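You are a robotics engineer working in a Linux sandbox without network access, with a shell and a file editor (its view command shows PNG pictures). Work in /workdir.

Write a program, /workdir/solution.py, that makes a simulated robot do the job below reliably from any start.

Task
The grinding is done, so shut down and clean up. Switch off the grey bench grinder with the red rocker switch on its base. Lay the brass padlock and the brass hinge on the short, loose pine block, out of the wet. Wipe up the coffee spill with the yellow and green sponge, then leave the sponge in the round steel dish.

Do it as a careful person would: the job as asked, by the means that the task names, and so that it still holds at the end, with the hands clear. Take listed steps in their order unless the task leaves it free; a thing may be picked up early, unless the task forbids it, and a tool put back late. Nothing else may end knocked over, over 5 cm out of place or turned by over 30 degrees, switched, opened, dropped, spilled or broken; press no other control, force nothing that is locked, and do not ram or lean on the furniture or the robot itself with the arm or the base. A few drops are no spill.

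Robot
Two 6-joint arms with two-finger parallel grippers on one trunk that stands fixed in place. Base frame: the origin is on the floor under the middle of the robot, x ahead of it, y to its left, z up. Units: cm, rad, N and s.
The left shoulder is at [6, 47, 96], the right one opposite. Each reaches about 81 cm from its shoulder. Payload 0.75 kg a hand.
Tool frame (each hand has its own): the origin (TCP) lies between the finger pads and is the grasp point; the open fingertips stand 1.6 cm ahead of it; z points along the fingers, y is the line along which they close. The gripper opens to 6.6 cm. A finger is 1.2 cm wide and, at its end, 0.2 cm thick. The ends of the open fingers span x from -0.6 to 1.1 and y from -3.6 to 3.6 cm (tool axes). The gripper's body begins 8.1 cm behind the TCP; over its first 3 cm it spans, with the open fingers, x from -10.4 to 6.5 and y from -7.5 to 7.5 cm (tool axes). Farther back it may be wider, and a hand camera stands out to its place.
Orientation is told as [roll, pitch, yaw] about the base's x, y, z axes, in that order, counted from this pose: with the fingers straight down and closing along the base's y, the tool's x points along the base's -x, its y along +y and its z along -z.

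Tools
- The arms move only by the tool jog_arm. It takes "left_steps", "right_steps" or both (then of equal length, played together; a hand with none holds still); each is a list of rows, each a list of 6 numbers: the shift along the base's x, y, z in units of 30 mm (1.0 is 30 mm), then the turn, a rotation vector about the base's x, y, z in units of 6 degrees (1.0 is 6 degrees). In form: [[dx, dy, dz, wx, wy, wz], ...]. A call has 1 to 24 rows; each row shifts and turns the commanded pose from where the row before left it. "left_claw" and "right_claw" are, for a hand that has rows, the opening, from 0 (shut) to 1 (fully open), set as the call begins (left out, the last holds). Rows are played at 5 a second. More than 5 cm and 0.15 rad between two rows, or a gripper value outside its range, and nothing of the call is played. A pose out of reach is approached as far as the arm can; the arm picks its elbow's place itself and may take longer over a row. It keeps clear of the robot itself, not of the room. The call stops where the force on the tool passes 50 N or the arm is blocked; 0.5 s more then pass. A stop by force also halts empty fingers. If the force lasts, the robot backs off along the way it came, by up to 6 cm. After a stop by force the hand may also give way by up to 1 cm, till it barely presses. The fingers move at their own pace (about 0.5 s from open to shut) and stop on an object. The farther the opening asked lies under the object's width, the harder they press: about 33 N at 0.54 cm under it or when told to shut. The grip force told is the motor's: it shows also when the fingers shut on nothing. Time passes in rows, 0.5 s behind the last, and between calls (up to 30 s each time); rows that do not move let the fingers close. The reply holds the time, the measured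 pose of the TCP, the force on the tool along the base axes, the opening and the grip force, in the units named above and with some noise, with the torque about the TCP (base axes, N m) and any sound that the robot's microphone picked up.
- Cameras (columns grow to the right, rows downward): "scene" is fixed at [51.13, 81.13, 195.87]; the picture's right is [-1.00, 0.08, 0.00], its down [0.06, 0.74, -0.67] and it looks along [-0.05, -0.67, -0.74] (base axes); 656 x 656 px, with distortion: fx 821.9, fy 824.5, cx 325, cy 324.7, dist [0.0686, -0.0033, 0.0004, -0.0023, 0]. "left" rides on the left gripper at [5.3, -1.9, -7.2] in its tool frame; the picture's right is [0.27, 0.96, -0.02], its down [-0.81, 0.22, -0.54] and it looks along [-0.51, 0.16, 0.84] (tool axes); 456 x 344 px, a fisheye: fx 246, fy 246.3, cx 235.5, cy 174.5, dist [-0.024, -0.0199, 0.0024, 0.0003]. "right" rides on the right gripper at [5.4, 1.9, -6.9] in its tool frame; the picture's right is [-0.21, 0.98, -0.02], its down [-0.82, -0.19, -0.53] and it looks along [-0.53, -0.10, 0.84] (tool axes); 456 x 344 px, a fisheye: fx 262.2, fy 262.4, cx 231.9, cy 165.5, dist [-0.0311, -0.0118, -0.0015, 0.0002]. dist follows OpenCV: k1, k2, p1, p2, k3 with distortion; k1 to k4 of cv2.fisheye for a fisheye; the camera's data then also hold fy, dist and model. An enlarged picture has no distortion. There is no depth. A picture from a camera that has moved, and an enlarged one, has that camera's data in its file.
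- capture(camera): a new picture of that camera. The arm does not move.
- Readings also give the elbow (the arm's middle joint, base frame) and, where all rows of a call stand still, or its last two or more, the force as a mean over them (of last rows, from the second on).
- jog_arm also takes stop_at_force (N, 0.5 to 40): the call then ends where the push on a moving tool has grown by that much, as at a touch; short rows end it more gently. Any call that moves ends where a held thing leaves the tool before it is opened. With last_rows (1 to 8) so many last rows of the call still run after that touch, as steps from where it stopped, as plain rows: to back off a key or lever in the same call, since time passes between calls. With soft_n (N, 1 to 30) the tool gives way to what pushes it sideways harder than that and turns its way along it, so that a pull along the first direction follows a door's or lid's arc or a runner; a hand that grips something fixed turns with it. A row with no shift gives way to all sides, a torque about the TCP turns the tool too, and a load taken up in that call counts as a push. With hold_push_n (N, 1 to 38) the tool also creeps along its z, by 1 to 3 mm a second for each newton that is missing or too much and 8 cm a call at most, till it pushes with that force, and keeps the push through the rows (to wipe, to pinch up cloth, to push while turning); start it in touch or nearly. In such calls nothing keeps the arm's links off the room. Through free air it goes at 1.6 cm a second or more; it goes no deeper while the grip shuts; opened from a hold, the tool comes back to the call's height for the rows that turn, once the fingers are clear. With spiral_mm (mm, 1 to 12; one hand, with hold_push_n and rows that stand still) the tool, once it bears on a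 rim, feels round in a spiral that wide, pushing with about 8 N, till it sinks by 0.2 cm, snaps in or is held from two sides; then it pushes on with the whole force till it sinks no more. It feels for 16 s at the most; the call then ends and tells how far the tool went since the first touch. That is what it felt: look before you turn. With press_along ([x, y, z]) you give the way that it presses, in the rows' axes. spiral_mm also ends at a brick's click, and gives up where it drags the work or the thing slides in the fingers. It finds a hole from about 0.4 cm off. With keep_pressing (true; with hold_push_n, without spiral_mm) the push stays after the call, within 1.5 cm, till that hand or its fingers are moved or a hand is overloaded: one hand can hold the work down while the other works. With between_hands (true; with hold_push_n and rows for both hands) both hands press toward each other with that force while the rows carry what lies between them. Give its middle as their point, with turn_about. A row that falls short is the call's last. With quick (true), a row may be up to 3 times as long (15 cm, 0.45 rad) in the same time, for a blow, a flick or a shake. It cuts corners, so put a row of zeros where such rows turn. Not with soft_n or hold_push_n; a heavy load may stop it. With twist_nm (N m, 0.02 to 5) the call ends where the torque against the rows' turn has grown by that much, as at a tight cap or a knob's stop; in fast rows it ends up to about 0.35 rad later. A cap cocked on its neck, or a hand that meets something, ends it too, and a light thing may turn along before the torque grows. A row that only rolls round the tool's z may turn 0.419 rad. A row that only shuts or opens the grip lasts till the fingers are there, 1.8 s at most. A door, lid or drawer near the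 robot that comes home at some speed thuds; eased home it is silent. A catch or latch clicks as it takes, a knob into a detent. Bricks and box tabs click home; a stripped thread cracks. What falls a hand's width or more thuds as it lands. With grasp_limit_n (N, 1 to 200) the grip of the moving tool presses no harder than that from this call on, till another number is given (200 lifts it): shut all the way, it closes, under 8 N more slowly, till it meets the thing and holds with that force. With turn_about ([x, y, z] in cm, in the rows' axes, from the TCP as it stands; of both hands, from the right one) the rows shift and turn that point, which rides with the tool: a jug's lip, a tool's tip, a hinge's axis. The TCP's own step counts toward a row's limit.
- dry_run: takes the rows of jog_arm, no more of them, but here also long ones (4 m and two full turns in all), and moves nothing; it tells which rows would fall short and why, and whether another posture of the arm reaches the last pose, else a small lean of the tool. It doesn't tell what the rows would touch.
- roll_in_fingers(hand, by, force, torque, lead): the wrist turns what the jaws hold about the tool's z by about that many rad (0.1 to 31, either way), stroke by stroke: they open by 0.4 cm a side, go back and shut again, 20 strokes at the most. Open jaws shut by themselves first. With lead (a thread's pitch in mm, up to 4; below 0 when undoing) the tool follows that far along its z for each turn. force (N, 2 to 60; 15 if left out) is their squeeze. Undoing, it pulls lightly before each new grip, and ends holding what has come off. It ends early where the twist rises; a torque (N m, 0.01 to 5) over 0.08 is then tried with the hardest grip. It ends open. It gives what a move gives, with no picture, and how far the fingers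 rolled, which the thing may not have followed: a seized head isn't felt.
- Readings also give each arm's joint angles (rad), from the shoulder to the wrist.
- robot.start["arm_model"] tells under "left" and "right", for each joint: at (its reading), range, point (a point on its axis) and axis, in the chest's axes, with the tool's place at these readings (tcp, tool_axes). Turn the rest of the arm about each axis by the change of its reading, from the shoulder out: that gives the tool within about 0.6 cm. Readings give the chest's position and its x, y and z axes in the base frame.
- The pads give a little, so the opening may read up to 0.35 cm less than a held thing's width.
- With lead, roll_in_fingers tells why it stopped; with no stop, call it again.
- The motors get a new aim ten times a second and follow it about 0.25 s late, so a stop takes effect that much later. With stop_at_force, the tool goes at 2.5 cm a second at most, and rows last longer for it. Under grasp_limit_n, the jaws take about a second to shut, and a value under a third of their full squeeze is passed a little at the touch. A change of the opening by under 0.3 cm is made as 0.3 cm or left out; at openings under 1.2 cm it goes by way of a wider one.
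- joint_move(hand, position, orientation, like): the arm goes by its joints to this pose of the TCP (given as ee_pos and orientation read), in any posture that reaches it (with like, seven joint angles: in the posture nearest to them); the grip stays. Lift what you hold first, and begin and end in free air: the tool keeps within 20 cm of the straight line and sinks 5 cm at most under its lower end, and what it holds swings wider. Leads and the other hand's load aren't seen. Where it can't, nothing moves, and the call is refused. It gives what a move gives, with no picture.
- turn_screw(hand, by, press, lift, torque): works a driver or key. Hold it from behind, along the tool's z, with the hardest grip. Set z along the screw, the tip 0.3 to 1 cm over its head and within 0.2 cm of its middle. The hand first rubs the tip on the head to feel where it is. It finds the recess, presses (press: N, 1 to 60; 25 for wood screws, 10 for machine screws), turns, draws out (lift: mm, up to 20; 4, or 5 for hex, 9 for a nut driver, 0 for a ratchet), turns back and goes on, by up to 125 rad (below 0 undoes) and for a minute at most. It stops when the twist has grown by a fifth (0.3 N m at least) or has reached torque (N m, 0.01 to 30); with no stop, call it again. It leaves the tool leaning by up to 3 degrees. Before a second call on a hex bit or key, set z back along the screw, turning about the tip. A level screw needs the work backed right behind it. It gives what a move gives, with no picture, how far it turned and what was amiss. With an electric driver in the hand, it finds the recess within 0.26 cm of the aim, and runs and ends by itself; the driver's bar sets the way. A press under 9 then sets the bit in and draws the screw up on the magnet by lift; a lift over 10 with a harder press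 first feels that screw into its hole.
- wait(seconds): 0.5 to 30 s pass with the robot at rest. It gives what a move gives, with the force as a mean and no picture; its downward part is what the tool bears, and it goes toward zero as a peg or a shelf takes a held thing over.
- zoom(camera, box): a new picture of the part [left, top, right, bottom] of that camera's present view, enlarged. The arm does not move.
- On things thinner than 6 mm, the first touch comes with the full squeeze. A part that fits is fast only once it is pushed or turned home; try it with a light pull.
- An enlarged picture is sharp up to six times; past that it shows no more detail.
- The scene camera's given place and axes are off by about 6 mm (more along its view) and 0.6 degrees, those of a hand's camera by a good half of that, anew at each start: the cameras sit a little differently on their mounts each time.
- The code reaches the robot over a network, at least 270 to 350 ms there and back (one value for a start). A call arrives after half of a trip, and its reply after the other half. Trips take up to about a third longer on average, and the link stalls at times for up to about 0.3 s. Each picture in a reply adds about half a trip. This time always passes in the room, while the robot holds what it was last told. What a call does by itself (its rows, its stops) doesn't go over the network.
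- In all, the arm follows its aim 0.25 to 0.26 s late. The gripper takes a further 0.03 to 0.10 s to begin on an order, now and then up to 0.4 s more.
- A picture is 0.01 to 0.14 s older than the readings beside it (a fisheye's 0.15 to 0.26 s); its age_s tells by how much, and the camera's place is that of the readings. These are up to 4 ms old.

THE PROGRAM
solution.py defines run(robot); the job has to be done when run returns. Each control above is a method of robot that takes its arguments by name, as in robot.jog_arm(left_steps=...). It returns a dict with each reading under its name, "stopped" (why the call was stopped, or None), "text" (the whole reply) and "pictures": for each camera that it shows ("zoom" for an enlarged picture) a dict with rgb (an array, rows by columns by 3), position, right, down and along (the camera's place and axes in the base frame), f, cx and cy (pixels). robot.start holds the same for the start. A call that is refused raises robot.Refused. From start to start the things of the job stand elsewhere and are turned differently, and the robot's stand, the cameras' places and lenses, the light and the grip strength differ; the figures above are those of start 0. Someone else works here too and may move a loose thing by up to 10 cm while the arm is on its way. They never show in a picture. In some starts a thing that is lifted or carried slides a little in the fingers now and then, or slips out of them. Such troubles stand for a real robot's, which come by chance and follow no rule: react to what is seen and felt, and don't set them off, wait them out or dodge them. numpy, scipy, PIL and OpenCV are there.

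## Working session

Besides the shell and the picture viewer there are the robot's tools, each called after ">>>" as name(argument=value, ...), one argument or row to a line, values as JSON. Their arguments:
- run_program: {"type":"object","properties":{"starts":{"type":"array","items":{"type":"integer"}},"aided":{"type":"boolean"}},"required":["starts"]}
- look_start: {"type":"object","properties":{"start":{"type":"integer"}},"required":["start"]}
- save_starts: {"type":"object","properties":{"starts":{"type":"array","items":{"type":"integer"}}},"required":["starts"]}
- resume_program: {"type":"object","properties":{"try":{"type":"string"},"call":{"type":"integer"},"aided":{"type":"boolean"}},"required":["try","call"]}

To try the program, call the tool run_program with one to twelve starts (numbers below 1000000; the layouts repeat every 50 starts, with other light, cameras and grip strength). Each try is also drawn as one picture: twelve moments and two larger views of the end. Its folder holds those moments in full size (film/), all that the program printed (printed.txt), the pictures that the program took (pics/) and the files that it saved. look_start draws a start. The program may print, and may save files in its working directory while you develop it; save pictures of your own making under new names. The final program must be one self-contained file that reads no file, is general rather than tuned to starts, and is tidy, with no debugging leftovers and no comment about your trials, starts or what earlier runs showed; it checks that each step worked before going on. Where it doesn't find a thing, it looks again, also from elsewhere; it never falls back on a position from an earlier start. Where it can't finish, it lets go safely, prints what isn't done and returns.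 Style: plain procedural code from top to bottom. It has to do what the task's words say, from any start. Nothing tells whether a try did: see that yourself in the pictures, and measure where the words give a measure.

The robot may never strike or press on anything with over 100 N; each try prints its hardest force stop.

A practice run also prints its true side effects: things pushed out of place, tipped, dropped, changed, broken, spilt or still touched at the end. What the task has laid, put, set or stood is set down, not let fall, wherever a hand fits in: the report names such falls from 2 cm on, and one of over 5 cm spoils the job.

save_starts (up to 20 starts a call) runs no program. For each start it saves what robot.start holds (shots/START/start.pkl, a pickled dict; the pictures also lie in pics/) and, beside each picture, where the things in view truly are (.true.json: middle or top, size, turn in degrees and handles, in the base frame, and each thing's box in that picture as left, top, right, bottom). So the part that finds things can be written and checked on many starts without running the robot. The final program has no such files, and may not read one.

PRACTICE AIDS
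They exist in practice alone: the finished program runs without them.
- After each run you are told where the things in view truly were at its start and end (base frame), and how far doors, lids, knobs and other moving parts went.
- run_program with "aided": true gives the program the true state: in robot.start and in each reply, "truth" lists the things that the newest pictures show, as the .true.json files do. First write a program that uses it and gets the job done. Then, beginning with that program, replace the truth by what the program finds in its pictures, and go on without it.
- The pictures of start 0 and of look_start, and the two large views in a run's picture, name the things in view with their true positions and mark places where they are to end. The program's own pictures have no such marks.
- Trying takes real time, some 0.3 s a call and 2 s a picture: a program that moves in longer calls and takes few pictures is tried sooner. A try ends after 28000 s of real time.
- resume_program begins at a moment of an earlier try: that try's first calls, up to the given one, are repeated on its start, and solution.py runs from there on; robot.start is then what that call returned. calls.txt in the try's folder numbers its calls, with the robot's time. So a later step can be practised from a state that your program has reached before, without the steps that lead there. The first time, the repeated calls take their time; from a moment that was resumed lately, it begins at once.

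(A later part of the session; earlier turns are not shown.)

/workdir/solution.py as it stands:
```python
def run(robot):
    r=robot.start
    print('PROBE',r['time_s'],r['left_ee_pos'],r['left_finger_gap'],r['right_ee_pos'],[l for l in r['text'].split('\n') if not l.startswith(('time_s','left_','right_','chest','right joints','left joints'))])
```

>>> resume_program(
  try="057_start45",
  call=21,
)

```text
start 45: the program ran to its end; ended at 45 s after 0 calls; force stops 1, the hardest at 50 N; side effects: sponge was laid on the spill, not wiped over it; the hand isn't clear of grinder switch; picture: runs/060_start45/film.png
truly, at the start (base frame, cm): bench grinder switch middle [77.6, -26.4, 89.3], turned to 7.0 degrees (shut -7.0, open 7.0); padlock middle [46.4, 22.8, 87.3], turned 148.0 degrees; pine block middle [30.8, 7.2, 88.7], turned -94.0 degrees; hinge middle [42.9, 32.2, 86.8], turned -78.0 degrees; sponge middle [40.6, -35.4, 88.1]; steel parts dish middle [58.6, -12.2, 88.7], turned -98.0 degrees; sanding block middle [57.5, 12.6, 88.0], turned -4.0 degrees; bench charger plug middle [58.1, 6.5, 87.2], turned -102.0 degrees; measuring jug middle [59.4, -63.5, 97.8], turned -59.0 degrees; thick screw middle [52.2, 35.0, 86.8], turned 63.0 degrees; bench battery charger middle [62.8, 22.8, 89.0], turned -86.0 degrees
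truly, at the end (base frame, cm): bench grinder switch middle [77.6, -26.4, 89.3], turned to -7.0 degrees (shut -7.0, open 7.0); padlock middle [46.4, 22.8, 87.3], turned 148.0 degrees; pine block middle [30.8, 7.2, 88.7], turned -94.0 degrees; hinge middle [42.9, 32.2, 86.8], turned -78.0 degrees; sponge middle [40.6, -35.4, 88.1]; steel parts dish middle [58.6, -12.2, 88.7], turned -98.0 degrees; bench grinder wheels middle [85.1, -26.9, 99.0], turned to 905549.7 degrees (shut 0.0, open 180.0); hard-wired grinder flex middle [87.3, -12.1, 87.4]; funnel middle [81.3, -62.2, 96.9], turned -150.0 degrees; bench charger plug middle [58.1, 6.5, 87.2], turned -102.0 degrees; measuring jug middle [59.4, -63.5, 97.8], turned -59.0 degrees; sanding block middle [57.5, 12.6, 88.0], turned -4.0 degrees
truly, parts that move: bench grinder switch turns from -7 (shut) to 7 (open) degrees: 7 at the start, -7 to 7 on the way, -7 at the end; bench grinder wheels turns from 0 (shut) to 180 (open) degrees: 600330 at the start, 600330 to 905550 on the way, 905550 at the end
PROBE 44.4 [8.98, 20.77, 110.48] 6.6 [76.58, -27.86, 89.92] ['stops so far: 1, the hardest at 50 N', 'stopped in row 2 (right hand): the force on the tool passed its limit at 50 N (the readings are from after the stop); the commanded pose is now the measured one']
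```

>>> resume_program(
  try="057_start48",
  call=25,
)

```text
start 48: the program ran to its end; ended at 50 s after 0 calls; force stops 1, the hardest at 50 N; side effects: sponge was laid on the spill, not wiped over it; picture: runs/061_start48/film.png
truly, at the start (base frame, cm): bench grinder switch middle [78.4, -30.4, 89.0], turned to 7.0 degrees (shut -7.0, open 7.0); padlock middle [38.5, 18.0, 87.0], turned 94.0 degrees; pine block middle [39.7, 6.9, 88.4], turned 146.0 degrees; hinge middle [41.2, 34.0, 86.6], turned -88.0 degrees; sponge middle [36.7, -38.6, 87.9]; steel parts dish middle [63.4, -12.6, 88.5], turned -109.0 degrees; sanding block middle [58.4, 8.3, 87.7], turned -5.0 degrees; measuring jug middle [60.4, -70.9, 97.5], turned -90.0 degrees; thick screw middle [54.2, 29.5, 86.6], turned 30.0 degrees; bench charger plug middle [64.1, -2.1, 86.9], turned -98.0 degrees; bench battery charger middle [65.7, 19.3, 88.7], turned -88.0 degrees; thick screw middle [61.5, 32.6, 86.6], turned -98.0 degrees; thick screw middle [56.9, 40.3, 86.6], turned -77.0 degrees
truly, at the end (base frame, cm): bench grinder switch middle [78.4, -30.4, 89.0], turned to -7.0 degrees (shut -7.0, open 7.0); padlock middle [38.5, 18.0, 87.0], turned 94.0 degrees; pine block middle [39.7, 6.9, 88.4], turned 146.0 degrees; hinge middle [41.2, 34.0, 86.6], turned -88.0 degrees; sponge middle [36.7, -38.6, 87.9]; steel parts dish middle [63.4, -12.6, 88.5], turned -109.0 degrees; bench grinder wheels middle [85.9, -31.2, 98.7], turned to 1012848.7 degrees (shut 0.0, open 180.0); hard-wired grinder flex middle [88.7, -16.5, 87.2]; bench charger plug middle [64.1, -2.1, 86.9], turned -98.0 degrees; funnel middle [76.8, -70.3, 96.7], turned -61.0 degrees;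 measuring jug middle [60.4, -70.9, 97.5], turned -90.0 degrees; sanding block middle [58.4, 8.3, 87.7], turned -5.0 degrees
truly, parts that move: bench grinder switch turns from -7 (shut) to 7 (open) degrees: 7 at the start, -7 to 7 on the way, -7 at the end; bench grinder wheels turns from 0 (shut) to 180 (open) degrees: 639951 at the start, 639951 to 1.01285e+06 on the way, 1.01285e+06 at the end
PROBE 50.3 [9.11, 20.63, 110.6] 6.6 [74.45, -30.99, 91.05] ['stops so far: 1, the hardest at 50 N']
```

>>> resume_program(
  try="057_start49",
  call=96,
)

```text
start 49: the program ran to its end; ended at 164 s after 0 calls; force stops 0; side effects: sponge was laid on the spill, not wiped over it; picture: runs/062_start49/film.png
truly, at the start (base frame, cm): bench grinder switch middle [78.3, -30.3, 88.1], turned to 7.0 degrees (shut -7.0, open 7.0); padlock middle [49.5, 18.4, 86.0], turned 167.0 degrees; pine block middle [37.3, 5.9, 87.5], turned 78.0 degrees; hinge middle [37.0, 31.7, 85.7], turned -109.0 degrees; sponge middle [45.6, -36.3, 86.9]; steel parts dish middle [63.9, -17.2, 87.5], turned 125.0 degrees; measuring jug middle [61.1, -69.4, 96.6], turned -26.0 degrees; sanding block middle [57.4, 8.2, 86.8], turned -15.0 degrees; thick screw middle [54.3, 27.2, 85.6], turned -15.0 degrees; driver chuck middle [61.0, 30.3, 104.3], turned to 0.0 degrees (shut 0.0, open 360.0); thick screw middle [52.8, 32.3, 85.6], turned 4.0 degrees; bench charger plug middle [62.6, -2.5, 86.0], turned -100.0 degrees; bench battery charger middle [63.2, 18.8, 87.8], turned -86.0 degrees
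truly, at the end (base frame, cm): bench grinder switch middle [78.3, -30.3, 88.1], turned to -7.0 degrees (shut -7.0, open 7.0); padlock middle [36.0, 1.3, 90.4], turned 78.0 degrees; pine block middle [37.3, 5.9, 87.5], turned 78.0 degrees; hinge middle [34.3, 16.1, 85.7], turned -74.0 degrees; sponge middle [45.6, -36.3, 86.9]; steel parts dish middle [63.9, -17.2, 87.5], turned 125.0 degrees; sanding block middle [57.4, 8.2, 86.8], turned -15.0 degrees; thick screw middle [54.3, 27.2, 85.6], turned -15.0 degrees; thick screw middle [52.8, 32.3, 85.6], turned 4.0 degrees; bench battery charger middle [63.2, 18.8, 87.8], turned -86.0 degrees; bench charger plug middle [62.6, -2.5, 86.0], turned -100.0 degrees; driver chuck middle [61.0, 30.3, 104.3], turned to 0.0 degrees (shut 0.0, open 360.0); steel plate middle [42.8, 44.7, 85.7], turned -114.0 degrees; thick screw middle [55.1, 43.3, 85.6], turned -94.0 degrees; driver battery pack middle [69.6, 30.7, 87.3], turned 93.0 degrees; cordless driver middle [70.0, 30.7, 98.3], turned 93.0 degrees
truly, parts that move: bench grinder switch turns from -7 (shut) to 7 (open) degrees: 7 at the start, -7 to 7 on the way, -7 at the end; driver chuck turns from 0 (shut) to 360 (open) degrees: 0 at the start, 0 to 0 on the way, 0 at the end
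PROBE 163.5 [37.65, 12.78, 94.31] 0.0 [7.74, -22.66, 111.44] ['stopped in row 4 (left hand): the held thing left the tool; the commanded pose is now the measured one']
```

```bash
cd /workdir && cp dev/final_057.py solution.py && for s in 40 45 49; do cmp solution.py runs/057_start$s/solution.py && echo same; done; python3 -m py_compile solution.py && rm -rf __pycache__; wc -l solution.py; grep -c "PROBE\|pickle\|imwrite\|open(" solution.py; tail -13 solution.py
```

```text
same
same
same
1554 solution.py
0

def run(robot):
    rig = new_rig(robot)
    done = dict.fromkeys(['switch off the grinder', 'lay the padlock on the block',
                          'lay the hinge on the block', 'wipe up the spill',
                          'leave the sponge in the dish'], False)
    try:
        do_job(rig, done)
    except (robot.Refused, ValueError, cv2.error) as trouble:
        print('Stopped early:', trouble)
    empty_hands(rig)
    left = [step for step in done if not done[step]]
    print('Not done: ' + ', '.join(left) if left else 'All done.')
```

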